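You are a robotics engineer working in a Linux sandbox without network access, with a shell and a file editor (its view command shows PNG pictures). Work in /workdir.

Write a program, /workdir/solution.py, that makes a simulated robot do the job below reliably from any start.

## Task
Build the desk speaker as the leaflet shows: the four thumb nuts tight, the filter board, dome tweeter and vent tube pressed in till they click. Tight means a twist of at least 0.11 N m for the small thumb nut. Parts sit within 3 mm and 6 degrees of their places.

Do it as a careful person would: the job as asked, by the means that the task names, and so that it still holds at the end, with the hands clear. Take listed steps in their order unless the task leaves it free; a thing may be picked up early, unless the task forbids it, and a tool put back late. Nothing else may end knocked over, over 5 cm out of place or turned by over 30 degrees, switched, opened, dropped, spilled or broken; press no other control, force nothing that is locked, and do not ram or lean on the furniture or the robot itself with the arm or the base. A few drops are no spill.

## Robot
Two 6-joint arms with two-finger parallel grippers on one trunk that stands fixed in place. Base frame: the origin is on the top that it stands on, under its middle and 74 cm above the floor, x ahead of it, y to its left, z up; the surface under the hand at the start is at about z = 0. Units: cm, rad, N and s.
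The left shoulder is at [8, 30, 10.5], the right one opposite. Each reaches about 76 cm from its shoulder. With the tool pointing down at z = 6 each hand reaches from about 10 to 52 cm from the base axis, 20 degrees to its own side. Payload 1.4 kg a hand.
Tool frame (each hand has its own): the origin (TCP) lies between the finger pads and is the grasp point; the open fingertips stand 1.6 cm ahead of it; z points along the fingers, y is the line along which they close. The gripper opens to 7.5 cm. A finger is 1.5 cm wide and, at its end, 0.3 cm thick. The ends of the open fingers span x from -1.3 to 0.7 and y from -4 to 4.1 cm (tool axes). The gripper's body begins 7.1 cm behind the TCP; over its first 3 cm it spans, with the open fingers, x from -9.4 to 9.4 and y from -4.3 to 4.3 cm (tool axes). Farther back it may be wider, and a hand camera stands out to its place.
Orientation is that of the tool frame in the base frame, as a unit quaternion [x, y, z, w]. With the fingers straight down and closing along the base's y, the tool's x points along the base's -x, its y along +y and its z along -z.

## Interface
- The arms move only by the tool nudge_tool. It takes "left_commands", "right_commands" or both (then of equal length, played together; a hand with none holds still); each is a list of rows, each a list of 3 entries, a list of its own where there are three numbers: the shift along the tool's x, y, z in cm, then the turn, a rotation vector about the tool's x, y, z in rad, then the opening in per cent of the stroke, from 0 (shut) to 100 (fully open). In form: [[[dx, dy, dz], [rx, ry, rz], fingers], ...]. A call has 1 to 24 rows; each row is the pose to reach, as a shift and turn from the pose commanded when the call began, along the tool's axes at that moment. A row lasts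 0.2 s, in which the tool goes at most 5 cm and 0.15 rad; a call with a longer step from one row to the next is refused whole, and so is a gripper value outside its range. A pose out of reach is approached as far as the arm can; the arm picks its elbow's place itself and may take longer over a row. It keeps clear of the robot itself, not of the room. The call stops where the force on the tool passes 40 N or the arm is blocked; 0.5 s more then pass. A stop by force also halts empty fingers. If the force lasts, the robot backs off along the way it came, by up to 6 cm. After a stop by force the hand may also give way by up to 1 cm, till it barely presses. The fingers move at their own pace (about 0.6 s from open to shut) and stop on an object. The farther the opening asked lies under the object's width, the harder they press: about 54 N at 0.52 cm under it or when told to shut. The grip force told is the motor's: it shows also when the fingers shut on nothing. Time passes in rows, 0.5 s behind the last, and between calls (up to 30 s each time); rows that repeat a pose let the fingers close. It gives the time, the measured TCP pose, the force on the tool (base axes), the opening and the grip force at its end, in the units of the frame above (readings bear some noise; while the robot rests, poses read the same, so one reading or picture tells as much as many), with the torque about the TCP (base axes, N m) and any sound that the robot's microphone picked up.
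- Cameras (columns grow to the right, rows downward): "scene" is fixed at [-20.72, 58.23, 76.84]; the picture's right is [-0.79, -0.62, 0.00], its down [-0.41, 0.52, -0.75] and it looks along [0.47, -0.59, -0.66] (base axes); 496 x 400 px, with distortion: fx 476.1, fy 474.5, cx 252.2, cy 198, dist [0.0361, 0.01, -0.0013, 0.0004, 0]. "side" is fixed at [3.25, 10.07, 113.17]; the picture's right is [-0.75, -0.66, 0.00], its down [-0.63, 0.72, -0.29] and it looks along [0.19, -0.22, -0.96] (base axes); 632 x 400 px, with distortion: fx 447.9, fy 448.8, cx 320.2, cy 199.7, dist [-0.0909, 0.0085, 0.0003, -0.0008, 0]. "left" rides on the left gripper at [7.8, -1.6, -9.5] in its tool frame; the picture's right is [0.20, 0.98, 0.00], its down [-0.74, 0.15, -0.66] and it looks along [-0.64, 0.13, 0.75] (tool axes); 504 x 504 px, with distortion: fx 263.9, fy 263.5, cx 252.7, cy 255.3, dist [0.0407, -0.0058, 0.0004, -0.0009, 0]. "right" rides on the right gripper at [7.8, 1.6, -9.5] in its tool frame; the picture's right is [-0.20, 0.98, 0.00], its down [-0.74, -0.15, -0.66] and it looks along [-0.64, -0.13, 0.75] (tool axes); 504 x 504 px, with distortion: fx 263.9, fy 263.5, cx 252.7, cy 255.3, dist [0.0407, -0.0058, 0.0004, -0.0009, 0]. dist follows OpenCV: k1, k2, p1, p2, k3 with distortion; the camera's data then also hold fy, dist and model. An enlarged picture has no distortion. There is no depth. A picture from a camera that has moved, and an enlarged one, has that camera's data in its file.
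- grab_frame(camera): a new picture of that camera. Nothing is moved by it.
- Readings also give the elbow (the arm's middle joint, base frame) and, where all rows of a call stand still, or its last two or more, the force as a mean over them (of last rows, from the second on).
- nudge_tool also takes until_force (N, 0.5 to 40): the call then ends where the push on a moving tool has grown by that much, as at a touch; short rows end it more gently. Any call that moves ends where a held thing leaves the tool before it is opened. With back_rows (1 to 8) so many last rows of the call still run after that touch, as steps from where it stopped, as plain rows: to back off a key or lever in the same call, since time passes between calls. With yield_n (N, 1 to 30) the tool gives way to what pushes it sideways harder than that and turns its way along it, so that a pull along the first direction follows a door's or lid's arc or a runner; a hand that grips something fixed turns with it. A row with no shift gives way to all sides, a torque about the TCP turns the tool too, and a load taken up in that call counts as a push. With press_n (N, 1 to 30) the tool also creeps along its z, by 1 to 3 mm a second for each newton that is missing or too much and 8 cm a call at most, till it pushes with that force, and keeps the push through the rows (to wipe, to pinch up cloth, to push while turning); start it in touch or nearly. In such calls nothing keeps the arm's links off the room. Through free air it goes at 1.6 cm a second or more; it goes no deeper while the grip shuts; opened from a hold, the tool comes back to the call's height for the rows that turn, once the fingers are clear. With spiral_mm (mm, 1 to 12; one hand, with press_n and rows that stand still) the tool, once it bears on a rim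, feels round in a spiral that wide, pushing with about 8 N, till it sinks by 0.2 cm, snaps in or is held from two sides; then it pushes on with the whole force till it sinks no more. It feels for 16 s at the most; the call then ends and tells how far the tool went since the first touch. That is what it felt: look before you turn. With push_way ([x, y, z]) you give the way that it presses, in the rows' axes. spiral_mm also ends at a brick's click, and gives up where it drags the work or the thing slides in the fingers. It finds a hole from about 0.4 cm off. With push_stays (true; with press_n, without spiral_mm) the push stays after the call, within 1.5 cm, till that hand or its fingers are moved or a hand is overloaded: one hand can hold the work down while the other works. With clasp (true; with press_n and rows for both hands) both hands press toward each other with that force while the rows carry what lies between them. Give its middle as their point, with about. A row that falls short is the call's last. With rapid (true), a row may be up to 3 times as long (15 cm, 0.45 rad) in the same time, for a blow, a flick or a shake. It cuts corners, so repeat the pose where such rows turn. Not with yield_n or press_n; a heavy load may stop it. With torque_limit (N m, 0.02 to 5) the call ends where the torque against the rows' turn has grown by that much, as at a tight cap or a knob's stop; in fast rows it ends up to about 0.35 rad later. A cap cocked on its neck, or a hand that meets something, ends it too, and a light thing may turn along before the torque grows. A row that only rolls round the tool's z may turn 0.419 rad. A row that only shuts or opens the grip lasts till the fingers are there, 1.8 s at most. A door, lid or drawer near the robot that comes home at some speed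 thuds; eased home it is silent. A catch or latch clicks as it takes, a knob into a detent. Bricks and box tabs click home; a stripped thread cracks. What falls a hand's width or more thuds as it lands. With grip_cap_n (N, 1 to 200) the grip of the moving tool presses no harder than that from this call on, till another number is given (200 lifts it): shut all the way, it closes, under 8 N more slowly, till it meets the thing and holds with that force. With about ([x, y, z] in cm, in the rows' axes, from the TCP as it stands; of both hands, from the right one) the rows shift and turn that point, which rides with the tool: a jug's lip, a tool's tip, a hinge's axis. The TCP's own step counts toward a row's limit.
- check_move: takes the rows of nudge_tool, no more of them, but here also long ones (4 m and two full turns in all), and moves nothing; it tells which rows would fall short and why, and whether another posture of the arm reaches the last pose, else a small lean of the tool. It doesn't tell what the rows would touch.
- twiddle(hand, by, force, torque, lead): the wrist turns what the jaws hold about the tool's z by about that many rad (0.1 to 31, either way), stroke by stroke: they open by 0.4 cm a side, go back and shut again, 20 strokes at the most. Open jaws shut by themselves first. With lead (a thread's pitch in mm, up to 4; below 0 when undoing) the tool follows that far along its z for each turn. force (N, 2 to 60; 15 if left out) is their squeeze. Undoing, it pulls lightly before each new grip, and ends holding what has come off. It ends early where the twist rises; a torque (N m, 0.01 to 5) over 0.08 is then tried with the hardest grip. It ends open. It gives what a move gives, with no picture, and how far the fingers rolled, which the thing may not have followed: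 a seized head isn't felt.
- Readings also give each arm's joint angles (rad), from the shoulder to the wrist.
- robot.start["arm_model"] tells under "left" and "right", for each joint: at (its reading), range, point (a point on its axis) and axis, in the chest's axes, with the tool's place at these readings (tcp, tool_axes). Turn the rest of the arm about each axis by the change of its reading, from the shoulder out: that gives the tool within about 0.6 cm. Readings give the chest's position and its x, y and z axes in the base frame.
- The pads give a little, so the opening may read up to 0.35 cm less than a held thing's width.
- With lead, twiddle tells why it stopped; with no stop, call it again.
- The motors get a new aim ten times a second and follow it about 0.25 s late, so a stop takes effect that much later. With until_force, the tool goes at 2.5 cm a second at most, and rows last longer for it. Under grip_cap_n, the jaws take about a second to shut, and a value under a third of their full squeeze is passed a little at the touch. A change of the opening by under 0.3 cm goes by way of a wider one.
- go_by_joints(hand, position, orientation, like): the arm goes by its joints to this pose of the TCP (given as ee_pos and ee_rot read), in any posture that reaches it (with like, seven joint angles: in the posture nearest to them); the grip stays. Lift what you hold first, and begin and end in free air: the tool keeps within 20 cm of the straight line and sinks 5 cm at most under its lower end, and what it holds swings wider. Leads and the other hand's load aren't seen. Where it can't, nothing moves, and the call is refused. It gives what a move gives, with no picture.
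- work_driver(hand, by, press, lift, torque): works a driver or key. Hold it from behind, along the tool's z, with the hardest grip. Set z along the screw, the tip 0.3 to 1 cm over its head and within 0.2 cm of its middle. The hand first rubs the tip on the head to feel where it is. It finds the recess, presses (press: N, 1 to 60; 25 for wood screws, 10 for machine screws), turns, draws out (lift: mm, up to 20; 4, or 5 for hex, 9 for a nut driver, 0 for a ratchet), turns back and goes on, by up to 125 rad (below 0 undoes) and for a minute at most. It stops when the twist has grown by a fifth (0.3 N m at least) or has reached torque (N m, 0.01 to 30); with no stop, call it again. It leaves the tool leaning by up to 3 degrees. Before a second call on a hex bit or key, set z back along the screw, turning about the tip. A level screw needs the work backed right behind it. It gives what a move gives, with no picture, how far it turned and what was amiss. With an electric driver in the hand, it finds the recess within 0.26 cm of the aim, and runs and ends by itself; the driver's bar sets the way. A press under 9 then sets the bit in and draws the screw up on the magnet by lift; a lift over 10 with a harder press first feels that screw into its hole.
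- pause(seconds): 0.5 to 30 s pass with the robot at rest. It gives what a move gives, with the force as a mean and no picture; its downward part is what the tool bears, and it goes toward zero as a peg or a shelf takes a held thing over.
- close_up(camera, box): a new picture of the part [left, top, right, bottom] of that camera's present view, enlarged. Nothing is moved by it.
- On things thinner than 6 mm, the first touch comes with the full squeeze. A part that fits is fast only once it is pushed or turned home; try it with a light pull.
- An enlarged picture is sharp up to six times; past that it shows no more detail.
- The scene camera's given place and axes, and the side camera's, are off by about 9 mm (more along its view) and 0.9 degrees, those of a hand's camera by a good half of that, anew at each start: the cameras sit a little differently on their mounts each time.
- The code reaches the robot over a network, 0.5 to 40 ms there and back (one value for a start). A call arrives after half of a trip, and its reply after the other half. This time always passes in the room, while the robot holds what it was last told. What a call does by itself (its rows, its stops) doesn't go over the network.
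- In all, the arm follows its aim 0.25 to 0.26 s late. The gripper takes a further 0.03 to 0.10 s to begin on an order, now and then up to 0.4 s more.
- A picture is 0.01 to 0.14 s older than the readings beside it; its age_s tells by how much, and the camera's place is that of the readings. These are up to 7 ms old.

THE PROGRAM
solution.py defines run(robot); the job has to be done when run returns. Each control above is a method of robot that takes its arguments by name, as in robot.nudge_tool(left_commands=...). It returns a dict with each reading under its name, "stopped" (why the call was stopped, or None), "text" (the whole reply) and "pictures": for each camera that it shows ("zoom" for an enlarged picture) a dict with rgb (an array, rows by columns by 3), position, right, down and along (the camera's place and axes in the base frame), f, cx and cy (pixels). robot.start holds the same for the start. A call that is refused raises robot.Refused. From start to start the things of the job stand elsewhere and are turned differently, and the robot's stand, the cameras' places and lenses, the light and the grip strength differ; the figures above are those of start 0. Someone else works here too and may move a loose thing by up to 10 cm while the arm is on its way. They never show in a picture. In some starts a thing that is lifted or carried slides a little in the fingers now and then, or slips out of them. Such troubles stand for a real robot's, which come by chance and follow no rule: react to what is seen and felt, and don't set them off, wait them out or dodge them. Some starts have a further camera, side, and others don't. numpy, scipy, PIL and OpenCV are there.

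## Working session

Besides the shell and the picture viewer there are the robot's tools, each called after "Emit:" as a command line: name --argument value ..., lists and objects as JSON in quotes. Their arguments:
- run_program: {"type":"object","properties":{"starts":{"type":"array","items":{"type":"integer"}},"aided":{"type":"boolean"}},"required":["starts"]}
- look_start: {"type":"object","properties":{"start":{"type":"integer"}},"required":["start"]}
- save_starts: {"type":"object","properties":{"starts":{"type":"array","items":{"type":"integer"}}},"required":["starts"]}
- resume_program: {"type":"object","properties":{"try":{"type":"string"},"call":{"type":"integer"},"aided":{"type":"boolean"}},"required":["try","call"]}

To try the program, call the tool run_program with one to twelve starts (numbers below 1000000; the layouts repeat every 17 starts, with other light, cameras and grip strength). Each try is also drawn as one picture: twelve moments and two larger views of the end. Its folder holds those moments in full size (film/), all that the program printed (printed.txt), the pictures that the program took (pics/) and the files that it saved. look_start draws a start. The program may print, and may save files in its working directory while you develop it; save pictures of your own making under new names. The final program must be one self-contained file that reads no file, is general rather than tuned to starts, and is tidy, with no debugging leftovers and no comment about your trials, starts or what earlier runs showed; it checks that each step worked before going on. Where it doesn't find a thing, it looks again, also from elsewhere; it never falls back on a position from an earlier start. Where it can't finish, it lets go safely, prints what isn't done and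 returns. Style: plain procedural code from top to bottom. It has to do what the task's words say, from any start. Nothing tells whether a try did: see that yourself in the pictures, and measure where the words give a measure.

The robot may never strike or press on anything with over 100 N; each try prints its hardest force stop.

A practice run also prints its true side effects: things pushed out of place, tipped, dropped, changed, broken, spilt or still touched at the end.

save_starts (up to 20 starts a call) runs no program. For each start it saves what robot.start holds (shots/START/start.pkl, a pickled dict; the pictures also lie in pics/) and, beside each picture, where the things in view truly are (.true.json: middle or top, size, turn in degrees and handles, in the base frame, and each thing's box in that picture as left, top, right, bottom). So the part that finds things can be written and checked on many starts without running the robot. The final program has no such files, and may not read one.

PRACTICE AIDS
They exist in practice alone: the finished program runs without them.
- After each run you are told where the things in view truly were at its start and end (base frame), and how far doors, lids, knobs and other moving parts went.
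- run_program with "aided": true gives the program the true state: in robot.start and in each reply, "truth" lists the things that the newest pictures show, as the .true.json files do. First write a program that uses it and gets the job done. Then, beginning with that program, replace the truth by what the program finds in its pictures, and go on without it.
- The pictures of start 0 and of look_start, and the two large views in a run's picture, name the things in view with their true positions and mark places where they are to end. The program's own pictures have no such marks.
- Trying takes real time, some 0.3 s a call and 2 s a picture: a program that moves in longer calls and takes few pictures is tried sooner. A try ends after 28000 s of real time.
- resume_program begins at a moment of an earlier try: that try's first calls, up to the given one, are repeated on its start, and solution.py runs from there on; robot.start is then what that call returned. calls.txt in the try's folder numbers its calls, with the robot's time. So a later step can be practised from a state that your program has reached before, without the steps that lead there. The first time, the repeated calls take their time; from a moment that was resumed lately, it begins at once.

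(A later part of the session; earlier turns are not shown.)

```bash
cd /workdir; cat src/0head.py src/1arm.py src/2shapes.py
```

```text
"""Builds the desk speaker: finds the parts with the hand cameras, then fits them in the leaflet's order."""
import cv2
import numpy as np
from scipy.spatial import ConvexHull
from scipy.spatial.transform import Rotation

W = {}  # All that is known of the robot and the bench during a run.


# ---------------------------------------------------------------- poses

def rx(a):
    return np.array([[1, 0, 0], [0, np.cos(a), -np.sin(a)], [0, np.sin(a), np.cos(a)]])


def ry(a):
    return np.array([[np.cos(a), 0, np.sin(a)], [0, 1, 0], [-np.sin(a), 0, np.cos(a)]])


def rz(a):
    return np.array([[np.cos(a), -np.sin(a), 0], [np.sin(a), np.cos(a), 0], [0, 0, 1]])


def pose(R, p=0):
    T = np.eye(4)
    T[:3, :3], T[:3, 3] = R, p
    return T


def at(x, y, z, yaw=0):
    return pose(rz(yaw), (x, y, z))


def inv(T):
    return pose(T[:3, :3].T, -T[:3, :3].T @ T[:3, 3])


def apply(T, points):
    return np.asarray(points) @ T[:3, :3].T + T[:3, 3]


def twist(x):
    return pose(cv2.Rodrigues(np.array(x[3:], float))[0], x[:3])


def untwist(T):
    return np.r_[T[:3, 3], Rotation.from_matrix(T[:3, :3]).as_rotvec()]


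def adjoint(T):
    R, (x, y, z) = T[:3, :3], T[:3, 3]
    A = np.zeros((6, 6))
    A[:3, :3], A[3:, 3:], A[:3, 3:] = R, R, np.array([[0, -z, y], [z, 0, -x], [-y, x, 0]]) @ R
    return A


def upright(T, z):
    return at(T[0, 3], T[1, 3], z, np.arctan2(T[1, 0] - T[0, 1], T[0, 0] + T[1, 1]))
# ---------------------------------------------------------------- the arms

HANDS = ("left", "right")
BASE = {"left": np.array([6.0, 30.0, 10.5]), "right": np.array([6.0, -30.0, 10.5])}
SIGN = {"left": np.array([-1.0, 1, 1, 1, 1, 1]), "right": np.array([1.0, 1, 1, 1, -1, -1])}
LOW = np.array([-2.583, -1.536, 0.42, -1.536, 0.035, -2.059])
HIGH = np.array([3.019, 2.059, 3.054, 1.536, 3.107, 2.059])
LINKS = np.array([(0, 0, 0), (2, 0, 0), (0, 0, 26.405), (24.5, 0, 6.0), (0, 0, -7.4), (0, 0, 0)])
AXES = np.eye(3)[[2, 1, 1, 1, 0, 2]]
ZERO = np.array([0, 0, 1, 1, 1, 0]) * np.pi / 2
DOWN = np.diag([-1.0, 1.0, -1.0])
FLANGE = pose(DOWN, (-4.4, 0, -16.63))


def chain(hand, q, errors=None):
    """Frames of the arm's foot, of its six joints and of the tool, each shifted and turned by its error."""
    steps = [pose(turn(angle), link) for turn, angle, link in zip((rz, ry, ry, ry, rx, rz), SIGN[hand] * (q - ZERO), LINKS)]
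    frames = [np.eye(4)]
    for k, step in enumerate([at(*BASE[hand]), *steps, FLANGE]):
        frames.append(frames[-1] @ step if errors is None else frames[-1] @ step @ twist(errors[k]))
    return np.array(frames[1:])


def joint_angles(hand, T):
    """Angles that bring the tool of a faultless arm to a pose; out of reach the elbow comes out straight."""
    wrist = T @ inv(FLANGE)
    x, y, z = wrist[:3, 3] - BASE[hand]
    yaw = np.arctan2(y, x)
    M = rz(-yaw) @ wrist[:3, :3]
    pitch = np.arctan2(M[0, 2], M[2, 2])
    out, up = np.hypot(x, y) - 2 + 7.4 * np.sin(pitch), z + 7.4 * np.cos(pitch)
    upper, fore = 26.405, np.hypot(24.5, 6.0)
    bend = np.arccos(np.clip((out ** 2 + up ** 2 - upper ** 2 - fore ** 2) / (2 * upper * fore), -1, 1))
    shoulder = np.arctan2(out, up) - np.arctan2(fore * np.sin(bend), upper + fore * np.cos(bend))
    elbow = bend + np.arctan2(6.0, 24.5)
    turns = [yaw, shoulder, elbow - np.pi / 2, pitch + np.pi / 2 - shoulder - elbow, -np.arcsin(np.clip(M[1, 2], -1, 1)), np.arctan2(M[1, 0], M[1, 1])]
    return SIGN[hand] * turns + ZERO


def joint_room(q):
    return min((q - LOW).min(), (HIGH - q).min())


def camera_mount(hand):
    s = 1 if hand == "left" else -1
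    axes = np.array([[0.2025 * s, -0.7385, -0.6431], [0.9792, 0.1528 * s, 0.1329 * s], [0, -0.6567, 0.7542]])
    return twist(untwist(pose(axes, (7.8, -1.62 * s, -9.48))))
# ---------------------------------------------------------------- shapes

# Colours as (lightness, red - green, blue - green) of the logarithms, with their spreads.
COLOURS = {
    "mat": ((-0.07, -0.205, -0.18), (0.3, 0.033, 0.033)),
    "oak": ((0.1, 0.21, -0.5), (0.45, 0.08, 0.12)),
    "walnut": ((-0.45, 0.28, -0.28), (0.42, 0.09, 0.09)),
    "pale": ((0.25, 0.19, -0.34), (0.38, 0.06, 0.08)),
    "ply": ((0.35, 0.13, -0.21), (0.38, 0.065, 0.085)),
    "black": ((-0.65, -0.01, -0.02), (0.4, 0.05, 0.055)),
    "hole": ((-1.1, 0.3, -0.35), (0.5, 0.2, 0.22)),
    "grey": ((0.1, -0.01, 0.01), (0.3, 0.035, 0.035)),
    "slate": ((-0.35, -0.04, -0.01), (0.42, 0.045, 0.055)),
    "green": ((-0.48, -0.5, -0.32), (0.3, 0.14, 0.09)),
    "blue": ((-0.2, -0.42, 0.48), (0.3, 0.12, 0.14)),
    "copper": ((-0.5, 0.46, -0.72), (0.42, 0.14, 0.35)),
    "yellow": ((0.0, 0.15, -0.82), (0.3, 0.06, 0.14)),
    "brass": ((-0.3, 0.18, -1.0), (0.45, 0.1, 0.22)),
    "steel": ((0.15, 0.0, -0.03), (0.38, 0.05, 0.07)),
}
COLOUR_NAMES = list(COLOURS)
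SIDES = (-1, 1)
CORNERS = [(a, b) for a in SIDES for b in SIDES]


def solid(points, colour, hole=False):
    """A convex piece; a hole is cut out of the pieces listed before it."""
    points = np.array(points, float)
    hull = ConvexHull(points)
    planes = hull.equations
    face, k = np.nonzero(hull.neighbors > np.arange(len(planes))[:, None])
    other = hull.neighbors[face, k]
    bent = np.sum(planes[face, :3] * planes[other, :3], 1) < 0.9999
    face, k, other = face[bent], k[bent], other[bent]
    return dict(points=points, ends=np.c_[hull.simplices[face, (k + 1) % 3], hull.simplices[face, (k + 2) % 3]],
                faces=np.stack([planes[face, :3], planes[other, :3]], 1), colour=COLOUR_NAMES.index(colour), hole=hole,
                planes=planes[np.unique(np.round(planes, 4) + 0.0, axis=0, return_index=True)[1]])


def box(xs, ys, zs, colour):
    return solid([(x, y, z) for x in xs for y in ys for z in zs], colour)


def circle(radius):
    sides = 32 if radius > 0.77 else 16
    angles = np.arange(sides) * 2 * np.pi / sides
    return np.c_[np.cos(angles), np.sin(angles)] * (1 + np.pi ** 2 / sides ** 2 / 3)


def lathe(x, y, profile, colour, hole=False):
    """A round piece from its (radius, height) profile."""
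    ring = circle(max(r for r, z in profile))
    return solid([(x + r * c, y + r * s, z) for r, z in profile for c, s in ring], colour, hole)


def bore(x, y, radius, zs, colour):
    return lathe(x, y, [(radius, z) for z in zs], colour, True)


def shape(*solids):
    first = np.cumsum([0] + [len(s["points"]) for s in solids])
    points = np.vstack([s["points"] for s in solids])
    middle = (points.min(0) + points.max(0)) / 2
    return dict(points=points, ends=np.vstack([s["ends"] + n for s, n in zip(solids, first)]),
                faces=np.vstack([s["faces"] for s in solids]), planes=np.vstack([s["planes"] for s in solids]).astype(np.float32),
                starts=np.cumsum([0] + [len(s["planes"]) for s in solids])[:-1],
                colour=np.array([s["colour"] for s in solids]), hole=np.array([s["hole"] for s in solids]),
                lids=np.concatenate([s["hole"] & (np.abs(s["planes"][:, 2]) > 0.999) for s in solids]),
                middle=middle, radius=np.linalg.norm(points - middle, axis=1).max())


def cabinet_shape():
    pieces = [box((-11.5, 11.5), (-7, 7), (0, 1.2), "oak"), lathe(-4.6, 0, [(0.52, 1.2), (0.52, 2.4), (0.32, 3.2)], "pale")]
    for k in SIDES:
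        pieces += [box((-9.1, 9.1), (7 * k, 5.8 * k), (1.2, 7.2), "oak"), box((11.5 * k, 10.3 * k), (-4.6, 4.6), (1.2, 7.2), "oak"),
                   box((6.2 + 2.02 * k, 6.2 + 2.35 * k), (-3.15, 3.15), (1.2, 1.58), "hole"),
                   box((4.18, 8.22), (2.82 * k, 3.15 * k), (1.2, 1.58), "hole")]
    for a, b in CORNERS:
        pieces += [box((11.5 * a, 9.1 * a), (7 * b, 4.6 * b), (1.2, 7.2), "walnut"), bore(10.3 * a, 5.8 * b, 0.41, (5.3, 7.2), "hole"),
                   box((1.8 + 0.48 * a, 1.8 + 1.08 * a), (5.2 * b, 5.8 * b), (1.2, 6.95), "pale")]
    return shape(*pieces)


def brace_pieces(z):
    windows = [[(x, 2.6 * k + 1.52 * c, z + 2.6 + 1.52 * s) for x in (-0.45, 0.45) for c, s in circle(1.52)] for k in SIDES]
    return [box((-0.45, 0.45), (-5.75, 5.75), (z, z + 5.9), "ply")] + [solid(window, "ply", True) for window in windows]


def gripper_shape(hand, gap):
    half, side = gap / 2, 1 if hand == "right" else -1
    pieces = [box((0.68, -4), (side * (-half - 2.5), side * (3.3 - half)), (-6.2, -6.65), "black"),
              box((-0.6, -9.4), (-4.2, 4.2), (-7.1, -14), "black")]
    for k in SIDES:
        tip, knee, root = ([(x, k * (half + y), z) for x in (0.68, back) for y in (inner, outer)] for z, back, inner, outer in FINGER)
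        pieces += [solid(tip + knee, "black"), solid(knee + root, "black"),
                   box((0.68, -6.6), (k * (half + 0.52), k * (half + 2.5)), (-5.09, -5.9), "black")]
    return shape(*pieces)


# Sections of a finger: tool z, its back edge, and its inner and outer face beyond half the opening.
FINGER = ((1.6, -0.4, -0.045, 0.33), (-0.87, -2.69, 0.107, 0.736), (-5.09, -6.6, 0.368, 2.495))
HOLDER = [box((-2.5, -0.54), (-7.5, 7.5), (0, 1.75), "pale"), box((0.54, 8.5), (-7.5, 7.5), (0, 1.75), "pale"),
          box((-0.54, 0.54), (-7.5, 7.5), (0, 0.6), "pale")] + [bore(6, 1.8 * n, 0.42, (0.6, 1.75), "hole") for n in (-3, -1, 1, 3)]
SHAPES = {
    "mat": shape(box((-300, 300), (-300, 300), (-1, 0), "mat")),
    "cabinet": cabinet_shape(),
    "baffle": shape(box((-11.5, 11.5), (-7, 7), (0, 1.2), "oak"), bore(-4.6, 0, 4.04, (0, 1.2), "oak"),
                    bore(6.2, 2.7, 1.72, (0, 1.2), "oak"), bore(6.2, -3.4, 1.52, (0, 1.2), "oak"),
                    *[bore(10.3 * a, 5.8 * b, 0.42, (0, 1.2), "hole") for a, b in CORNERS],
                    *[lathe(-4.6 + 3.32 * a, 3.32 * b, [(0.225, 1.2), (0.225, 2.6)], "steel") for a, b in CORNERS]),
    "holder": shape(*HOLDER, *brace_pieces(0.6)),
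    "empty holder": shape(*HOLDER),
    "brace": shape(*brace_pieces(0)),
    "driver": shape(lathe(0, 0, [(3, 0), (3, 2)], "black"), lathe(0, 0, [(2.5, 2), (3.9, 3.62)], "black"),
                    lathe(0, 0, [(5.5, 3.62), (5.5, 4.02)], "black"), *[bore(3.32 * a, 3.32 * b, 0.3, (3.62, 4.02), "black") for a, b in CORNERS],
                    lathe(0, 0, [(1.1, 2.8), (3.245, 4.02)], "yellow", True),
                    lathe(0, 0, [(1.12, 2.8), (1.12, 5), (0.97, 5.9), (0.56, 6.7), (0.1, 7)], "copper")),
    "board": shape(box((-2, 2), (-2.8, 2.8), (0, 0.6), "green"), box((-1.39, 1.39), (-2.29, -0.9), (0.6, 2.6), "blue"),
                   lathe(0, 1.1, [(1.4, 0.6), (1.4, 0.8)], "black"), lathe(0, 1.1, [(1.26, 0.8), (1.26, 2.4)], "copper"),
                   lathe(0, 1.1, [(1.4, 2.4), (1.4, 2.6)], "black")),
    "ring": shape(lathe(0, 0, [(2.6, 0), (2.7, 0.1), (2.7, 2.1), (2.6, 2.2)], "grey"), bore(0, 0, 0.6, (0, 2.2), "slate")),
    "tweeter": shape(lathe(0, 0, [(1.7, 0), (1.7, 1.8)], "black"), lathe(0, 0, [(2.6, 1.8), (2.6, 2.6), (2.5, 2.7)], "black"),
                     lathe(0, 0, [(1.2, 2.1), (2, 2.7)], "black", True), lathe(0, 0, [(1.08, 2.1), (0.78, 2.35), (0.3, 2.5)], "slate")),
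    "tube": shape(lathe(0, 0, [(1.5, 0), (1.5, 3.6)], "slate"), lathe(0, 0, [(2, 3.6), (2, 4.4), (1.9, 4.5)], "slate"),
                  lathe(0, 0, [(1.26, 3.98), (1.59, 4.5)], "slate", True), bore(0, 0, 1.26, (0, 4.03), "slate")),
    "nut": shape(lathe(0, 0, [(0.555, 0), (0.555, 0.52)], "brass"),
                 lathe(0, 0, [(0.82, 0.52), (0.886, 0.585), (0.886, 1.335), (0.82, 1.4)], "brass"), bore(0, 0, 0.3, (0, 1.4), "brass")),
    "dowel": shape(lathe(0, 0, [(0.285, 0), (0.39, 0.105), (0.39, 2.895), (0.285, 3)], "walnut")),
}
# The mast between the arms, and what rides on the frame of each joint.
MAST = shape(lathe(0, 0, [(4.5, 0), (4.5, 10)], "slate"), lathe(0, 0, [(2.5, 10), (2.5, 40)], "slate"))
LIMBS = (shape(box((-4, 4), (-10, 10), (-10.5, -9.5), "black"), lathe(0, 0, [(4.5, -9.5), (4.5, 4)], "black")),
         shape(box((-4, 4), (-4, 4), (-4, 30), "steel")), shape(box((-4, 28), (-3.5, 3.5), (-1, 9.5), "steel")),
         shape(box((-4, 4), (-4, 4), (-11, 3.5), "black")), shape(box((-4, 4), (-4, 4), (-5, 3), "black")))
```

```bash
cd /workdir; cat src/3est.py src/4fit.py
```

```text
# ---------------------------------------------------------------- one Kalman filter for the arms' faults and the things' poses

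ARM_STATES = 72
SLACK, OFFSET, SAG, PLAY, MOUNT = (np.arange(42 + 6 * k, 48 + 6 * k) for k in range(5))
SLACK_SPREAD = np.array([0.04] * 3 + [0.0018] * 3)
ARM_SPREAD = np.r_[[0.2] * 3, [0.012] * 3, np.tile([0.1] * 3 + [0.006] * 3, 6), SLACK_SPREAD,
                   [0.045] * 6, [0.01] * 6, [0.003] * 6, 0.3, 0.3, 0.6, [0.007] * 3]
FIT_NOISE = np.diag(np.square([0.012] * 3 + [0.0012] * 3))
LINK_MASSES = np.array([0, 0.6, 1.0, 0.6, 0.5, 0.9])


def true_tool(hand, q):
    """Where the tool really is at these joint readings, and how that depends on the state."""
    frames, states = chain(hand, q), W[hand]["states"]
    centres = (frames[1:-1, :3, 3] + frames[2:, :3, 3]) / 2
    E = np.eye(48, ARM_STATES)
    for k, frame in enumerate(frames[1:-1]):
        lever, axis = LINK_MASSES[k:] @ (centres[k:] - frame[:3, 3]), frame[:3, :3] @ AXES[k]
        torque = (axis[1] * lever[0] - axis[0] * lever[1]) / 40
        E[6 * k + 9:6 * k + 12, [OFFSET[k], SAG[k], PLAY[k]]] = np.outer(AXES[k], (SIGN[hand][k], torque, W[hand]["play"][k]))
    frames = chain(hand, q, (E @ W["x"][states]).reshape(8, 6))
    back, J = inv(frames[-1]), np.zeros((6, len(W["x"])))
    J[:, states] = np.hstack([adjoint(back @ frame) for frame in frames]) @ E
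    return frames[-1], J


def readings_for(hand, T):
    """The joint readings at which the tool really is at this pose."""
    aim = T
    for _ in range(4):
        q = joint_angles(hand, aim) - W["x"][W[hand]["states"][OFFSET]]
        aim = aim @ inv(true_tool(hand, q)[0]) @ T
    return q


def placed(thing):
    """Pose of a hand, camera or thing in the base frame, and how that depends on the state."""
    if thing is None:
        return np.eye(4), np.zeros((6, len(W["x"])))
    if "q" in thing:
        return true_tool(thing["hand"], thing["q"])
    (T, J), slot = placed(thing["on"]), thing["slot"]
    offset = thing["T"] @ twist(W["x"][slot])
    J = adjoint(inv(offset)) @ J
    J[:, slot] += np.eye(6)
    return T @ offset, J


def where(thing):
    return placed(thing)[0]


def relative(viewer, thing):
    """Pose of a thing as seen from another, how that depends on the state, and its covariance."""
    (V, by_viewer), (T, by_thing) = placed(viewer), placed(thing)
    J = by_thing - adjoint(inv(T) @ V) @ by_viewer
    return inv(V) @ T, J, J @ W["P"] @ J.T + FIT_NOISE


def put(thing, on, T, spread):
    """Forgets a thing's pose and starts from this one, given in the frame of what it is on."""
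    if "slot" not in thing:
        thing["slot"] = np.arange(6) + len(W["x"])
        W["x"], W["P"] = np.pad(W["x"], (0, 6)), np.pad(W["P"], (0, 6))
    slot = thing["slot"]
    W["x"][slot], W["P"][slot], W["P"][:, slot] = 0, 0, 0
    thing.update(on=on, T=T)
    loosen(thing, spread)


def loosen(thing, spread):
    W["P"][np.ix_(thing["slot"], thing["slot"])] += np.diag(np.square(spread)) if np.ndim(spread) == 1 else spread


def fuse(camera, thing, T, information):
    """Iterated update with a fitted pose and the information of its edges."""
    x, P = W["x"], W["P"]
    for _ in range(3):
        expected, J, S = relative(camera, thing)
        W["x"] = x + P @ J.T @ np.linalg.solve(S, untwist(inv(expected) @ T) + J @ (W["x"] - x))
    P = P - P @ J.T @ np.linalg.solve(np.eye(6) + information @ S, information) @ J @ P
    W["P"] = (P + P.T) / 2


def read_arms(reply):
    for hand in HANDS:
        arm = W[hand]
        q = np.delete(np.array(reply[hand + "_joint angles"], float), 2)
        frames = chain(hand, q)
        J = np.array([np.cross(s * frame[:3, :3] @ axis, frames[-1, :3, 3] - frame[:3, 3]) for frame, axis, s in zip(frames[1:], AXES, SIGN[hand])])
        q = q + J @ np.linalg.solve(J.T @ J + 100 * np.eye(3), reply[hand + "_ee_pos"] - frames[-1, :3, 3])
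        moved, slack = q - arm.get("q", q), arm["states"][SLACK]
        kept = np.exp(-np.linalg.norm(moved) / 0.4)
        W["x"][slack] *= kept
        W["P"][slack] *= kept
        W["P"][:, slack] *= kept
        W["P"][slack, slack] += (1 - kept ** 2) * SLACK_SPREAD ** 2
        gap = reply[hand + "_finger_gap"]
        arm.update(q=q, play=np.clip(arm["play"] + moved * SIGN[hand] / 0.004, -1, 1), gap=gap)
        if abs(gap - arm.get("drawn", -1)) > 0.01:
            arm.update(shape=gripper_shape(hand, gap), drawn=gap)


def begin(robot):
    W.clear()
    W.update(robot=robot, x=np.zeros(2 * ARM_STATES), P=np.diag(np.tile(ARM_SPREAD, 2) ** 2), rng=np.random.default_rng(0),
             views=[], unseen=np.ones(len(CELLS)), cameras={})
    for k, hand in enumerate(HANDS):
        W[hand] = dict(hand=hand, kind="gripper", states=np.arange(ARM_STATES) + k * ARM_STATES, play=np.zeros(6), opening=7.5, load=None)
        W["cameras"][hand] = dict(name=hand, on=W[hand], T=camera_mount(hand), slot=W[hand]["states"][MOUNT])
    for name, picture in robot.start["pictures"].items():
        if name not in HANDS:
            W["cameras"][name] = dict(name=name)
            axes = np.array([picture["right"], picture["down"], picture["along"]]).T
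            put(W["cameras"][name], None, twist(untwist(pose(axes, picture["position"]))), [0.6, 0.6, 1.2, 0.012, 0.012, 0.012])
        W["cameras"][name].update(balance=np.array([4.8, 0, 0]), trust=1e-4)
    W["things"] = [dict(kind=kind, shape=SHAPES[kind], state="missing") for kind in PARTS]
    read_arms(robot.start)
# ---------------------------------------------------------------- fitting a shape to a picture

def cast(scene, rays):
    """Depth, colour and index of what the camera's rays meet first; scene lists (shape, pose in the camera)."""
    depth, colour, which = np.full(len(rays), 1e4), np.zeros(len(rays), int), np.full(len(rays), -1)
    unit = rays / np.linalg.norm(rays, axis=1)[:, None]
    for n, (body, T) in enumerate(scene):
        centre = apply(T, body["middle"])
        near = np.nonzero(centre @ centre - np.maximum(unit @ centre, 0) ** 2 < body["radius"] ** 2)[0]
        if not len(near):
            continue
        normals = body["planes"][:, :3]
        slope = (rays[near] @ T[:3, :3]).astype(np.float32) @ normals.T + np.float32(1e-9)
        t = -(normals @ inv(T)[:3, 3] + body["planes"][:, 3]).astype(np.float32) / slope
        enter = np.maximum.reduceat(np.where(slope < 0, t, -1e4), body["starts"], axis=1)
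        leave = np.minimum.reduceat(np.where(slope > 0, t, 1e4), body["starts"], axis=1)
        tint = np.tile(body["colour"], (len(near), 1))
        for h in np.nonzero(body["hole"])[0]:
            first, last = enter[:, h:h + 1], leave[:, h:h + 1]
            inside = (first < last) & (enter[:, :h] > first - 0.01) & (enter[:, :h] < last) & ~body["hole"][:h]
            enter[:, :h] = np.where(inside, last + 0.005, enter[:, :h])
            tint[:, :h][inside] = body["colour"][h]
        enter[(enter >= leave) | (enter < 0) | body["hole"]] = 1e4
        nearest = np.arange(len(near)), enter.argmin(1)
        front = enter[nearest] < depth[near]
        depth[near[front]], colour[near[front]], which[near[front]] = enter[nearest][front], tint[nearest][front], n
    return depth, colour, which


def tones(rgb):
    v = np.log(np.asarray(rgb, np.float32) + 8)
    return np.stack([v.mean(-1), v[..., 0] - v[..., 1], v[..., 2] - v[..., 1]], -1)


def likeness(image, colour):
    mean, spread = np.array(COLOURS[colour], np.float32)
    return 1 / (1 + np.sum(((image - mean) / spread) ** 2, -1) / 6) ** 3


def colour_map(view, colour):
    if colour not in view["maps"]:
        view["maps"][colour] = likeness(view["image"], colour)
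    return view["maps"][colour]


def lookup(image, uv):
    return cv2.remap(image, np.ascontiguousarray(uv, np.float32), None, cv2.INTER_LINEAR)


def project(view, points):
    return points[..., :2] / np.maximum(points[..., 2:], 0.1) * view["focal"] + view["centre"]


def rays_of(view, uv):
    return np.c_[(uv - view["centre"]) / view["focal"], np.ones(len(uv))]


def in_view(view, uv, margin):
    return np.all((uv > margin) & (uv < view["size"] - 1 - margin), -1)


def flow(view, T, points):
    """Motion of the body's points in the picture for a small shift and turn of the body in its own axes."""
    p = apply(T, points)
    J = np.zeros((len(p), 2, 3))
    J[:, [0, 1], [0, 1]], J[:, :, 2] = view["focal"] / p[:, 2:], -view["focal"] * p[:, :2] / p[:, 2:] ** 2
    J = J @ T[:3, :3]
    return np.concatenate([J, np.cross(points[:, None], J)], 2)


def outline(view, body, T, others, count):
    """Points on the visible edges of a body, their normals in the picture and the colours at both sides."""
    a, b = body["points"][body["ends"][:, 0]], body["points"][body["ends"][:, 1]]
    facing = np.einsum("ijk,ik->ij", body["faces"], inv(T)[:3, 3] - a) > 0
    edge = (facing[:, 0] != facing[:, 1]) | (np.sum(body["faces"][:, 0] * body["faces"][:, 1], 1) < 0.8)
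    edge &= (apply(T, a)[:, 2] > 1) & (apply(T, b)[:, 2] > 1)
    a, b = a[edge], b[edge]
    along = project(view, apply(T, b)) - project(view, apply(T, a))
    length = np.minimum(np.linalg.norm(along, axis=1), 1200) + 1e-6
    marks = np.arange(0.5, length.sum(), max(2.0, length.sum() / count))
    k = np.searchsorted(np.cumsum(length), marks)
    points = a[k] + ((np.cumsum(length)[k] - marks) / length[k])[:, None] * (b - a)[k]
    z, uv = apply(T, points)[:, 2], project(view, apply(T, points))
    normal = along[k, ::-1] * [1, -1] / (np.linalg.norm(along[k], axis=1)[:, None] + 1e-9)
    scene = [(body, T)] + others
    keep = np.nonzero(in_view(view, uv, 5))[0]
    keep = keep[cast(scene, rays_of(view, uv[keep]))[0] > z[keep] - 0.06]
    beside = np.vstack([uv[keep] - 2 * normal[keep], uv[keep] + 2 * normal[keep]])
    depth, colour, which = (v.reshape(2, -1) for v in cast(scene, rays_of(view, beside)))
    z, step = z[keep], 2 * z[keep] / view["focal"][0]
    shows = (colour[0] != colour[1]) | (np.abs(np.sum(z / depth, 0) - 2) * z > 0.5 * step)
    good = shows & np.any(which == 0, 0) & np.all((which == 0) | (depth > z - 3 * step), 0)
    return points[keep[good]], uv[keep[good]], normal[keep[good]], colour[:, good]


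def colour_scores(view, body, T, others, shifts, reach):
    """How well the colours at both sides of the edges agree, for each small change of the pose."""
    points, uv, normal, _ = outline(view, body, T, others, 500)
    if len(uv) < 8:
        return np.full(len(shifts), -4.0)
    probes = np.vstack([uv - reach * normal, uv + reach * normal])
    colours = cast([(body, T)] + others, rays_of(view, probes))[1]
    J = np.tile(flow(view, T, points), (2, 1, 1)).astype(np.float32)
    places = probes.astype(np.float32) + np.einsum("nia,ka->kni", J, shifts.astype(np.float32), optimize=True)
    scores = [np.log(0.03 + lookup(colour_map(view, COLOUR_NAMES[c]), places[:, colours == c])).sum(1) for c in np.unique(colours)]
    return sum(scores) / len(probes)


def blur_of(view, body, T, cov):
    """By how many pixels the body may be off."""
    J = flow(view, T, body["middle"] + np.vstack([np.eye(3), -np.eye(3)]) * body["radius"] * 0.3)
    return np.sqrt(np.median(np.einsum("nia,ab,nib->n", J, cov, J)))


def search(view, body, T, cov, others):
    """Coarse pose, by drawing poses ever closer round those whose colours agree best."""
    x, spread, weights = np.zeros(6), cov, np.linspace(1, 0.05, 25) ** 2
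    scale = view["focal"][0] / max(apply(T, body["middle"])[2], 3)
    for turn in range(6):
        shifts = W["rng"].standard_normal((1500 if turn < 2 else 500, 6)) @ np.linalg.cholesky(spread).T
        reach = np.clip(0.4 * blur_of(view, body, T, spread), 2, max(2, min(0.45, body["radius"] / 6) * scale))
        draws = x + shifts
        scores = 60 * colour_scores(view, body, T @ twist(x), others, shifts, reach) - 0.5 * np.sum(draws @ np.linalg.inv(cov) * draws, 1)
        best = draws[np.argsort(-scores)[:25]]
        x, spread = weights @ best / weights.sum(), 0.8 * np.cov(best.T, aweights=weights) + 0.12 * spread
    return T @ twist(x)


def edge_candidates(view, uv, normal, colours):
    """Offsets along each normal where an edge shows, and how much it looks like the expected one."""
    line = uv[:, None] + np.arange(-13, 14)[None, :, None] * normal[:, None]
    rgb = sum(lookup(view["smooth"], line + k * normal[:, None, ::-1] * [1, -1]) for k in (-1, 0, 1)) / 3
    profile, change = tones(rgb) - view["balance"], rgb[:, 4:-2] - rgb[:, 2:-4]
    step = np.sqrt(change.mean(2) ** 2 + 2 * (change[..., 0] - change[..., 1]) ** 2 + (change[..., 2] - change[..., 1]) ** 2)
    power = 1 / (1 + (0.08 * (rgb[:, 3:-3].mean(2) + 25) / (step + 1e-6)) ** 2)
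    for side, beside in zip(colours, (profile[:, :-6], profile[:, 6:])):
        for c in np.unique(side):
            power[side == c] *= 0.1 + likeness(beside[side == c], COLOUR_NAMES[c]) ** 0.5
    before, middle, after = step[:, :-2], step[:, 1:-1], step[:, 2:]
    peak = (middle >= before) & (middle > after)
    offsets = np.arange(-9, 10) + 0.5 * (before - after) / np.minimum(before - 2 * middle + after, -1e-6)
    return np.where(peak, offsets, 99), power[:, 1:-1] * peak


def refine(view, body, T, prior, cov, others):
    """Gauss-Newton fit of the edges. Returns the pose, its information and the share of the edges found."""
    belief = np.linalg.inv(cov)
    for span in (9, 5, 3, 2):
        points, uv, normal, colours = outline(view, body, T, others, 1600)
        if len(uv) < 8:
            return T, np.zeros((6, 6)), 0.0
        offsets, power = edge_candidates(view, uv, normal, colours)
        J = np.einsum("ni,nia->na", normal, flow(view, T, points))
        x, gap = np.zeros(6), untwist(inv(prior) @ T)
        for width in np.geomspace(span, span / 2, 4):
            error = offsets - (J @ x)[:, None]
            weight = power / (1 + (error / width) ** 2) ** 2
            chosen = np.arange(len(uv)), weight.argmax(1)
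            w = weight[chosen] * min(1, 40 / (weight[chosen].sum() + 1e-9)) / max(0.7, width / 2) ** 2
            information = (J.T * w) @ J
            x = x + np.linalg.solve(information + belief, J.T @ (w * error[chosen]) - belief @ (gap + x))
        T = T @ twist(x)
    return T, information, float(np.mean(weight[chosen] > 0.12))


def agreement(view, body, T, others):
    """The share of a body that is in sight, how many pixels that is, and the share of them in the body's colours."""
    corners = apply(T, body["points"])
    if corners[:, 2].max() < 2:
        return 0, 0, 0
    corners = project(view, corners[corners[:, 2] > 1])
    low, high = np.clip(corners.min(0), -300, 800), np.clip(corners.max(0), -300, 800)
    uv = np.stack(np.meshgrid(*np.linspace(low, high, 24).T), -1).reshape(-1, 2)
    uv = uv[cast([(body, T)], rays_of(view, uv))[2] == 0]
    _, colours, which = cast([(body, T)] + others, rays_of(view, uv))
    seen = (which == 0) & in_view(view, uv, 2)
    if not seen.any():
        return 0, 0, 0
    pixels, colours, matches = lookup(view["image"], uv[None, seen])[0], colours[seen], 0
    for c in np.unique(colours):
        matches += np.sum(likeness(pixels[colours == c], COLOUR_NAMES[c]) > np.maximum(0.04, likeness(pixels[colours == c], "mat")))
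    return seen.mean(), seen.sum() * np.prod(high - low) / 23 ** 2, matches / seen.sum()
```

```bash
cd /workdir; cat src/5see.py dev/devlib.py dev/build.py
```

```text
# ---------------------------------------------------------------- looking at things and finding them

PARTS = ["cabinet", "baffle", "holder", "driver", "brace", "ring", "tweeter", "tube", "board"] + ["nut"] * 4 + ["dowel"] * 4
# The colour that gives a thing away: its name, the size of the patch and how high that lies.
MARKS = {"cabinet": ("oak", 12, 4), "baffle": ("oak", 11, 2), "holder": ("pale", 8, 1.8), "driver": ("yellow", 5, 4), "brace": ("ply", 4, 1),
         "ring": ("grey", 4, 2), "tweeter": ("black", 4, 2.3), "tube": ("slate", 3, 3), "board": ("blue", 1.8, 2), "nut": ("brass", 1.5, 1),
         "dowel": ("walnut", 0.8, 1.5)}
# How often a thing looks the same in one turn about its z; 0 for round things.
SYMMETRY = {"cabinet": 1, "baffle": 1, "holder": 1, "driver": 4, "brace": 2, "board": 1, "ring": 0, "tweeter": 0, "tube": 0, "nut": 0, "dowel": 0}
GRID_X, GRID_Y = np.arange(-25.0, 100), np.arange(-85.0, 100)
CELLS = np.stack(np.meshgrid(GRID_X, GRID_Y, [0.0], indexing="ij"), -1).reshape(-1, 3)


def known(*states):
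    return [thing for thing in W["things"] if thing["state"] in (states or ("loose", "held", "fitted"))]


def one(kind):
    return next(thing for thing in W["things"] if thing["kind"] == kind)


def limbs(hand):
    frames = chain(hand, W[hand]["q"] + W["x"][W[hand]["states"][OFFSET]])
    return list(zip(LIMBS, frames[[0, 2, 3, 4, 5]]))


def scene_of(view, skip=None):
    back = inv(where(view["camera"]))
    bodies = [(SHAPES["mat"], np.eye(4)), (MAST, np.eye(4))] + limbs("left") + limbs("right")
    bodies += [(thing["shape"], where(thing)) for thing in [W["left"], W["right"]] + known() if thing is not skip]
    return [(body, back @ T) for body, T in bodies]


def develop(name, picture):
    """Takes out a picture's distortion and colour cast; the green mat is the reference."""
    camera, rgb = W["cameras"][name], picture["rgb"]
    focal, centre = np.array([picture["f"], picture.get("fy", picture["f"])]), np.array([picture["cx"], picture["cy"]])
    if picture.get("dist") is not None:
        K = np.array([[focal[0], 0, centre[0]], [0, focal[1], centre[1]], [0, 0, 1]])
        maps = cv2.initUndistortRectifyMap(K, np.array(picture["dist"], float), None, K, rgb.shape[1::-1], cv2.CV_32FC1)
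        rgb = cv2.remap(rgb, *maps, cv2.INTER_LINEAR, borderMode=cv2.BORDER_REPLICATE)
    smooth = cv2.GaussianBlur(rgb.astype(np.float32), (0, 0), 0.7)
    image = tones(smooth)
    green = image[(np.abs(image[..., 1] + 0.205) < 0.11) & (np.abs(image[..., 2] + 0.18) < 0.1)]
    weight = len(green) / image[..., 0].size * min(1, 264 / focal[0]) ** 2
    if len(green) > 200:
        camera["balance"] += (np.median(green, 0) - COLOURS["mat"][0] - camera["balance"]) * weight / (weight + camera["trust"])
        camera["trust"] = min(1.0, camera["trust"] + weight)
    return dict(camera=camera, smooth=smooth, image=(image - camera["balance"]).astype(np.float32), balance=camera["balance"].copy(),
                pic=DEV["pics"],  #DEV
                focal=focal, centre=centre, size=np.array(rgb.shape[1::-1]), maps={})


def snap(name, points=None):
    """A new picture from a camera, enlarged round these points of the base frame if there are any."""
    if points is None:
        return develop(name, call("grab_frame", camera=name)["pictures"][name])
    lens = W["robot"].start["pictures"][name]
    size = np.array(lens["rgb"].shape[1::-1])
    uv = project(dict(focal=lens["f"], centre=(lens["cx"], lens["cy"])), apply(inv(where(W["cameras"][name])), points))
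    half = np.clip(np.ptp(uv, axis=0).max() / 2 + 12, 45, size.min() / 2 - 1)
    middle = np.clip((uv.min(0) + uv.max(0)) / 2, half, size - half - 1)
    return develop(name, call("close_up", camera=name, box=np.r_[middle - half, middle + half].tolist())["pictures"]["zoom"])


def around(thing, margin):
    """Corners of a box round a thing."""
    points = apply(where(thing), thing["shape"]["points"])
    return np.stack(np.meshgrid(*np.c_[points.min(0) - margin, points.max(0) + margin]), -1).reshape(-1, 3)


def sight(view, thing, least=0.4):
    """Fits a thing where it is expected. True if it is there, False if it plainly isn't, None if the picture can't tell."""
    body, others = thing["shape"], scene_of(view, thing)
    T, _, cov = relative(view["camera"], thing)
    part, pixels, match = agreement(view, body, T, others)
    if pixels < 40 or part < 0.25 and pixels < 5000:
        return None
    blur, best = blur_of(view, body, T, cov), (0, T, None, 0)
    for attempt in range(3 if blur > 4 else 2):
        start = search(view, body, T, 2 * cov, others) if blur > 4 or attempt else T
        fitted, information, share = refine(view, body, start, T, cov, others)
        change, colours = untwist(inv(T) @ fitted), agreement(view, body, fitted, others)[2]
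        if change @ np.linalg.solve(cov, change) < 45 and colours > 0.6 and share > best[0]:
            best = share, fitted, information, colours
        if best[0] > least + (0.25 if blur > 8 else 0.1):
            break
    note_fit(view, thing, T, best, part, pixels, match, blur)  #DEV
    if best[0] > least:
        fuse(view["camera"], thing, *best[1:3])
        return True
    return False if match < 0.35 and part > 0.6 and pixels > 80 else None


def resting(T, sideways, yaw, kind):
    """Covariance, in a thing's own axes, of a thing that rests on the bench."""
    height, lean = (0.6, 0.05) if kind == "baffle" else (0.02, 0.002)
    A = adjoint(pose(T[:3, :3].T))
    return A @ np.diag(np.square([sideways, sideways, height, lean, lean, yaw])) @ A.T


def ways_to_rest(kind):
    return [at(0, 0, 0.8 if kind == "baffle" else 0)]


def unexplained(view):
    """Mask of the pixels in which nothing known stands before the bench."""
    columns, rows = (np.arange(1.5, n, 4) for n in view["size"])
    which = cast(scene_of(view), rays_of(view, np.stack(np.meshgrid(columns, rows), -1).reshape(-1, 2)))[2]
    return cv2.resize((which == 0).reshape(len(rows), -1).astype(np.float32), tuple(view["size"].tolist()))


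def spots_of(view, kind, free):
    """Places on the bench where the picture shows a patch of the thing's colour."""
    colour, size, height = MARKS[kind]
    step, camera = size / 4, where(view["camera"])
    grid = np.stack(np.meshgrid(np.arange(-18, 92, step), np.arange(-75, 90, step), [height], indexing="ij"), -1)[:, :, 0]
    seen = apply(inv(camera), grid)
    uv = project(view, seen)
    sharp = (seen[..., 2] > 4) & (view["focal"][0] * size > (4 if size < 2 else 14) * seen[..., 2]) & (camera[2, 3] > 0.25 * seen[..., 2])
    patch = np.minimum(1, 3 * lookup(colour_map(view, colour) * (colour_map(view, "mat") < 0.15) * free, uv)) * sharp
    mat = cv2.blur(lookup(colour_map(view, "mat"), uv), (13, 13))
    score, spots = (cv2.blur(patch, (4, 4)) - 0.8 * cv2.blur(patch, (13, 13))) * (mat > 0.08), []
    while len(spots) < 6 and score.max() > 0.22:
        i, j = np.unravel_index(score.argmax(), score.shape)
        spots.append(grid[i, j])
        score[np.linalg.norm(grid - grid[i, j], axis=2) < max(1.1 * size, 2.5)] = 0
    return spots


def discover(view, thing, spot):
    """Tries whether a missing thing lies at a spot, in each way and turn."""
    kind, body, others = thing["kind"], thing["shape"], scene_of(view)
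    back, size, trials = inv(where(view["camera"])), MARKS[kind][1], []
    steps = np.linspace(-1, 1, 15) * max(0.6 * size, 1.6)
    shifts = np.stack(np.meshgrid(steps, steps, [0.0]), -1).reshape(-1, 3)
    reach = max(2, min(0.6, body["radius"] / 6) * view["focal"][0] / apply(back, spot)[2])
    for rest in ways_to_rest(kind):
        folds = SYMMETRY[kind] if abs(rest[2, 2]) > 0.99 else 1
        for yaw in np.arange(0, 2 * np.pi / folds - 0.01, np.pi / 10) if folds else [0]:
            T = at(spot[0], spot[1], 0, yaw) @ rest
            scores = colour_scores(view, body, back @ T, others, np.c_[shifts @ T[:3, :3], 0 * shifts], reach)
            trials.append((scores.max(), at(*shifts[scores.argmax()]) @ T))
    best = (0, None, None)
    for score, T in sorted(trials, key=lambda trial: -trial[0])[:3]:
        put(thing, None, T, resting(T, max(0.1 * size, 0.35), 0.15, kind))
        expected, _, cov = relative(view["camera"], thing)
        start = search(view, body, expected, resting(T, max(0.1 * size, 0.35), 0.15, kind) + 0.05 * cov, others)
        fitted, information, share = refine(view, body, start, expected, cov, others)
        part, pixels, match = agreement(view, body, fitted, others)
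        note("try", view["camera"]["name"], kind, T[:2, 3], f"score {score:.2f} share {share:.2f} part {part:.2f} px {pixels:.0f} match {match:.2f}")  #DEV
        change = untwist(inv(expected) @ fitted)
        if part > 0.55 and pixels > 50 and match > 0.75 and share > best[0] and change @ np.linalg.solve(cov, change) < 30:
            best = share, fitted, information
    if best[0] < 0.5:
        return False
    T = inv(back) @ best[1]
    rest = max(ways_to_rest(kind), key=lambda way: way[2, :3] @ T[2, :3])
    T = upright(T @ inv(rest), 0) @ rest
    for other in known():
        if other["kind"] == kind and np.linalg.norm(where(other)[:3, 3] - T[:3, 3]) < 1 + 3 * doubt(view["camera"], other):
            return False
    put(thing, None, T, resting(T, 6, 0.5, kind))
    fuse(view["camera"], thing, *refine(view, body, best[1], *relative(view["camera"], thing)[::2], others)[:2])
    thing["state"] = "loose"
    note_found(thing)  #DEV
    if kind == "holder" and one("brace")["state"] == "missing":
        thing["shape"], one("brace")["state"] = SHAPES["empty holder"], "loose"
        put(one("brace"), thing, at(0, 0, 0.6), [0.06, 0.4, 0.05, 0.003, 0.02, 0.01])
    return True


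def lose(thing):
    note("lost", thing["kind"], where(thing)[:3, 3])  #DEV
    W["unseen"] = np.maximum(W["unseen"], np.where(np.linalg.norm(CELLS - where(thing)[:3, 3], axis=1) < 14, 6, 0.3))
    thing["state"] = "missing"


def doubt(viewer, thing):
    """By how many cm a thing may be off, as seen from a camera or hand."""
    return np.sqrt(np.trace(relative(viewer, thing)[2][:3, :3]))


def observe(view, kinds=PARTS):
    """Checks the loose things in a picture, looks for the missing ones and notes what it shows of the bench."""
    for thing in known("loose"):
        unsure = doubt(view["camera"], thing)
        if thing["kind"] in kinds and unsure < 0.7 * thing["shape"]["radius"] and sight(view, thing, 0.45) is False and unsure < 1:
            lose(thing)
    free, back = unexplained(view), inv(where(view["camera"]))
    for kind in dict.fromkeys(thing["kind"] for thing in known("missing") if thing["kind"] in kinds):
        if kind == "brace" and one("holder")["state"] == "missing":
            continue
        for spot in spots_of(view, kind, free):
            thing = next((thing for thing in known("missing") if thing["kind"] == kind), None)
            if thing and lookup(free, project(view, apply(back, spot))[None, None]) > 0.3 and discover(view, thing, spot):
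                free = unexplained(view)
    note_bench(view, free)


def note_bench(view, free):
    """Keeps where a picture shows the mat and where something white, as the wall and the leaflet are."""
    image, camera = view["image"], dict(view["camera"])
    if camera["on"] is not None:
        camera["on"] = dict(hand=camera["name"], q=camera["on"]["q"])
    white = ((image[..., 0] > 0.15) & (np.abs(image[..., 1]) < 0.09) & (np.abs(image[..., 2]) < 0.13)).astype(np.float32)
    mat = (cv2.blur((colour_map(view, "mat") > 0.08).astype(np.float32), (5, 5)) > 0.85).astype(np.float32)
    masks = np.dstack([mat, cv2.blur(white, (15, 15)) > 0.4, free > 0.9]).astype(np.uint8)
    W["views"] = W["views"][:30] + [dict(camera=camera, masks=masks, focal=view["focal"], centre=view["centre"])]
    seen = apply(inv(where(camera)), CELLS)
    scale = view["focal"][0] / np.linalg.norm(seen, axis=1) * (seen[:, 2] > 1) * masks_at(W["views"][-1], seen)[:, 2]
    if camera["on"] is not None:
        W["unseen"] *= np.interp(scale, (2, 6), (1, 0.2))
    map_bench()


def masks_at(view, seen):
    return lookup(view["masks"], project(view, seen)[None])[0] * (seen[:, 2:] > 1)


def map_bench():
    """Works out which cells are bare mat, and how high the white obstacles can be."""
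    votes, height = np.zeros((len(CELLS), 3)), np.full(len(CELLS), 45.0)
    for view in W["views"]:
        back = inv(where(view["camera"]))
        masks = masks_at(view, apply(back, CELLS))
        votes += masks * masks[:, 2:]
        for z in (2, 4, 7, 10, 14, 18, 24, 30):
            height = np.where(masks_at(view, apply(back, CELLS + (0, 0, z)))[:, 0], np.minimum(height, z), height)
    grid = (len(GRID_X), len(GRID_Y))
    W["bare"] = votes[:, 0] > 0.3 * votes[:, 2]
    white = ((votes[:, 1] > 0.45 * votes[:, 2]) & ~W["bare"]).astype(np.uint8).reshape(grid)
    white = cv2.morphologyEx(cv2.morphologyEx(white, cv2.MORPH_OPEN, np.ones((3, 3))), cv2.MORPH_CLOSE, np.ones((15, 15)))
    tall = cv2.morphologyEx((white * (~W["bare"] * height).reshape(grid)).astype(np.float32), cv2.MORPH_OPEN, np.ones((5, 5)))
    W["tall"] = cv2.dilate(tall, np.ones((11, 11)))
    W["to tall"] = cv2.distanceTransform((tall < 5).astype(np.uint8), cv2.DIST_L2, 5) - 0.5
    W["sighted"] = votes[:, 2] > 0
import builtins, time, pickle, os
np.set_printoptions(precision=2, suppress=True, linewidth=200)
DEV = dict(file=None, calls=[], n=0, pics=0, truth={}, save=True)
SHORT={'desk speaker cabinet':'cabinet','damping ring':'ring','window brace':'brace','walnut dowel':'dowel','front baffle':'baffle','bass driver':'driver','filter board':'board','small thumb nut':'nut','dome tweeter':'tweeter','bass vent tube':'tube'}
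def note(*a):
    if DEV['file'] is None: DEV['file'] = open('log.txt', 'w')
    builtins.print(f"[{DEV['n']}]", *a, file=DEV['file'], flush=True)
def truth_error(thing):
    L = [t for t in DEV['truth'] or [] if SHORT.get(t['name']) == thing['kind'] and 'centre' in t]
    if not L: return ''
    T = where(thing); c = apply(T, thing['shape']['middle'])
    t = min(L, key=lambda t: np.linalg.norm(c - t['centre']))
    return f"err {c - t['centre']} tilt {t['tilt']}"
def note_found(thing):
    T = where(thing); note('FOUND', thing['kind'], T[:3, 3], f"yaw {np.degrees(np.arctan2(T[1,0],T[0,0])):.0f}", truth_error(thing))
def note_fit(view, thing, T, best, part, pixels, match, blur):
    d = untwist(inv(T) @ best[1])
    note('fit', view['camera']['name'], f"pic{view.get('pic')}", thing['kind'], thing.get('state', ''), f"share {best[0]:.2f} col {best[3]:.2f} part {part:.2f} px {pixels:.0f} m0 {match:.2f} blur {blur:.1f} d", d[:3], np.degrees(d[3:]).round(1))
    view.setdefault('fits', []).append((thing['shape'], best[1], scene_of(view, thing), best[0]))
    if DEV['save'] and view['focal'][0] > 280 and view['camera']['name'] in HANDS: cv2.imwrite(f"f{view['pic']:03d}.jpg", overlay(view))
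def overlay(view):
    img = np.clip(view['smooth'][:, :, ::-1], 0, 255).astype(np.uint8).copy()
    for body, T, others, s in view.get('fits', []):
        for u in outline(view, body, T, others, 900)[1]: cv2.circle(img, tuple(np.round(u * 16).astype(int).tolist()), 9, (255, 0, 255) if s > .4 else (0, 0, 255), -1, cv2.LINE_AA, 4)
    return img
def note_call(name, arguments, reply):
    DEV['n'] += 1
    if reply.get('truth'): DEV['truth'] = reply['truth'] if isinstance(reply['truth'], list) else reply['truth']['things']
    DEV['pics'] += len(reply.get('pictures') or {})
    keep = {k: v for k, v in reply.items() if k != 'pictures'}
    keep['pictures'] = {c: {a: b for a, b in p.items() if a != 'rgb'} for c, p in (reply.get('pictures') or {}).items()}
    DEV['calls'].append((name, arguments, keep))
    if 'time' in reply:
        h = arguments.get('hand') or ('left' if 'left_commands' in arguments else 'right')
        extra = {k: v for k, v in arguments.items() if not k.endswith('commands')}
        odd = [l for l in reply['text'].split('\n') if not l.startswith(('time', 'left', 'right', 'chest'))]
        note(name, h, f"t={reply['time']:.1f} rows {len(arguments.get(h + '_commands', []))}", extra or '', 'at', where(W[h])[:3, 3], 'F', reply[h + '_ft_force'], 'gap', reply[h + '_finger_gap'], reply[h + '_grasp_force'], reply['stopped'] or '', *odd)
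def note_end():
    pickle.dump(DEV['calls'], open('calls.pkl', 'wb'))
    for t in known(): note('end', t['kind'], t['state'], where(t)[:3, 3], truth_error(t))
    note('cpu', time.process_time(), 'pics', DEV['pics'])
import sys,glob,re
mode=sys.argv[1] if len(sys.argv)>1 else 'dev'
parts=[open(f).read().rstrip('\n') for f in sorted(glob.glob('/workdir/src/*.py'))]
if mode!='final': parts.insert(1,open('/workdir/dev/devlib.py').read())
parts+=[open(f).read() for f in sys.argv[2:]]
s='\n\n\n'.join(parts)+'\n'
if mode=='final': s=''.join(l for l in s.splitlines(True) if not l.rstrip().endswith('#DEV'))
compile(s,'solution.py','exec')
open('/workdir/dev/lib.py' if mode=='lib' else '/workdir/solution.py','w').write(s)
```

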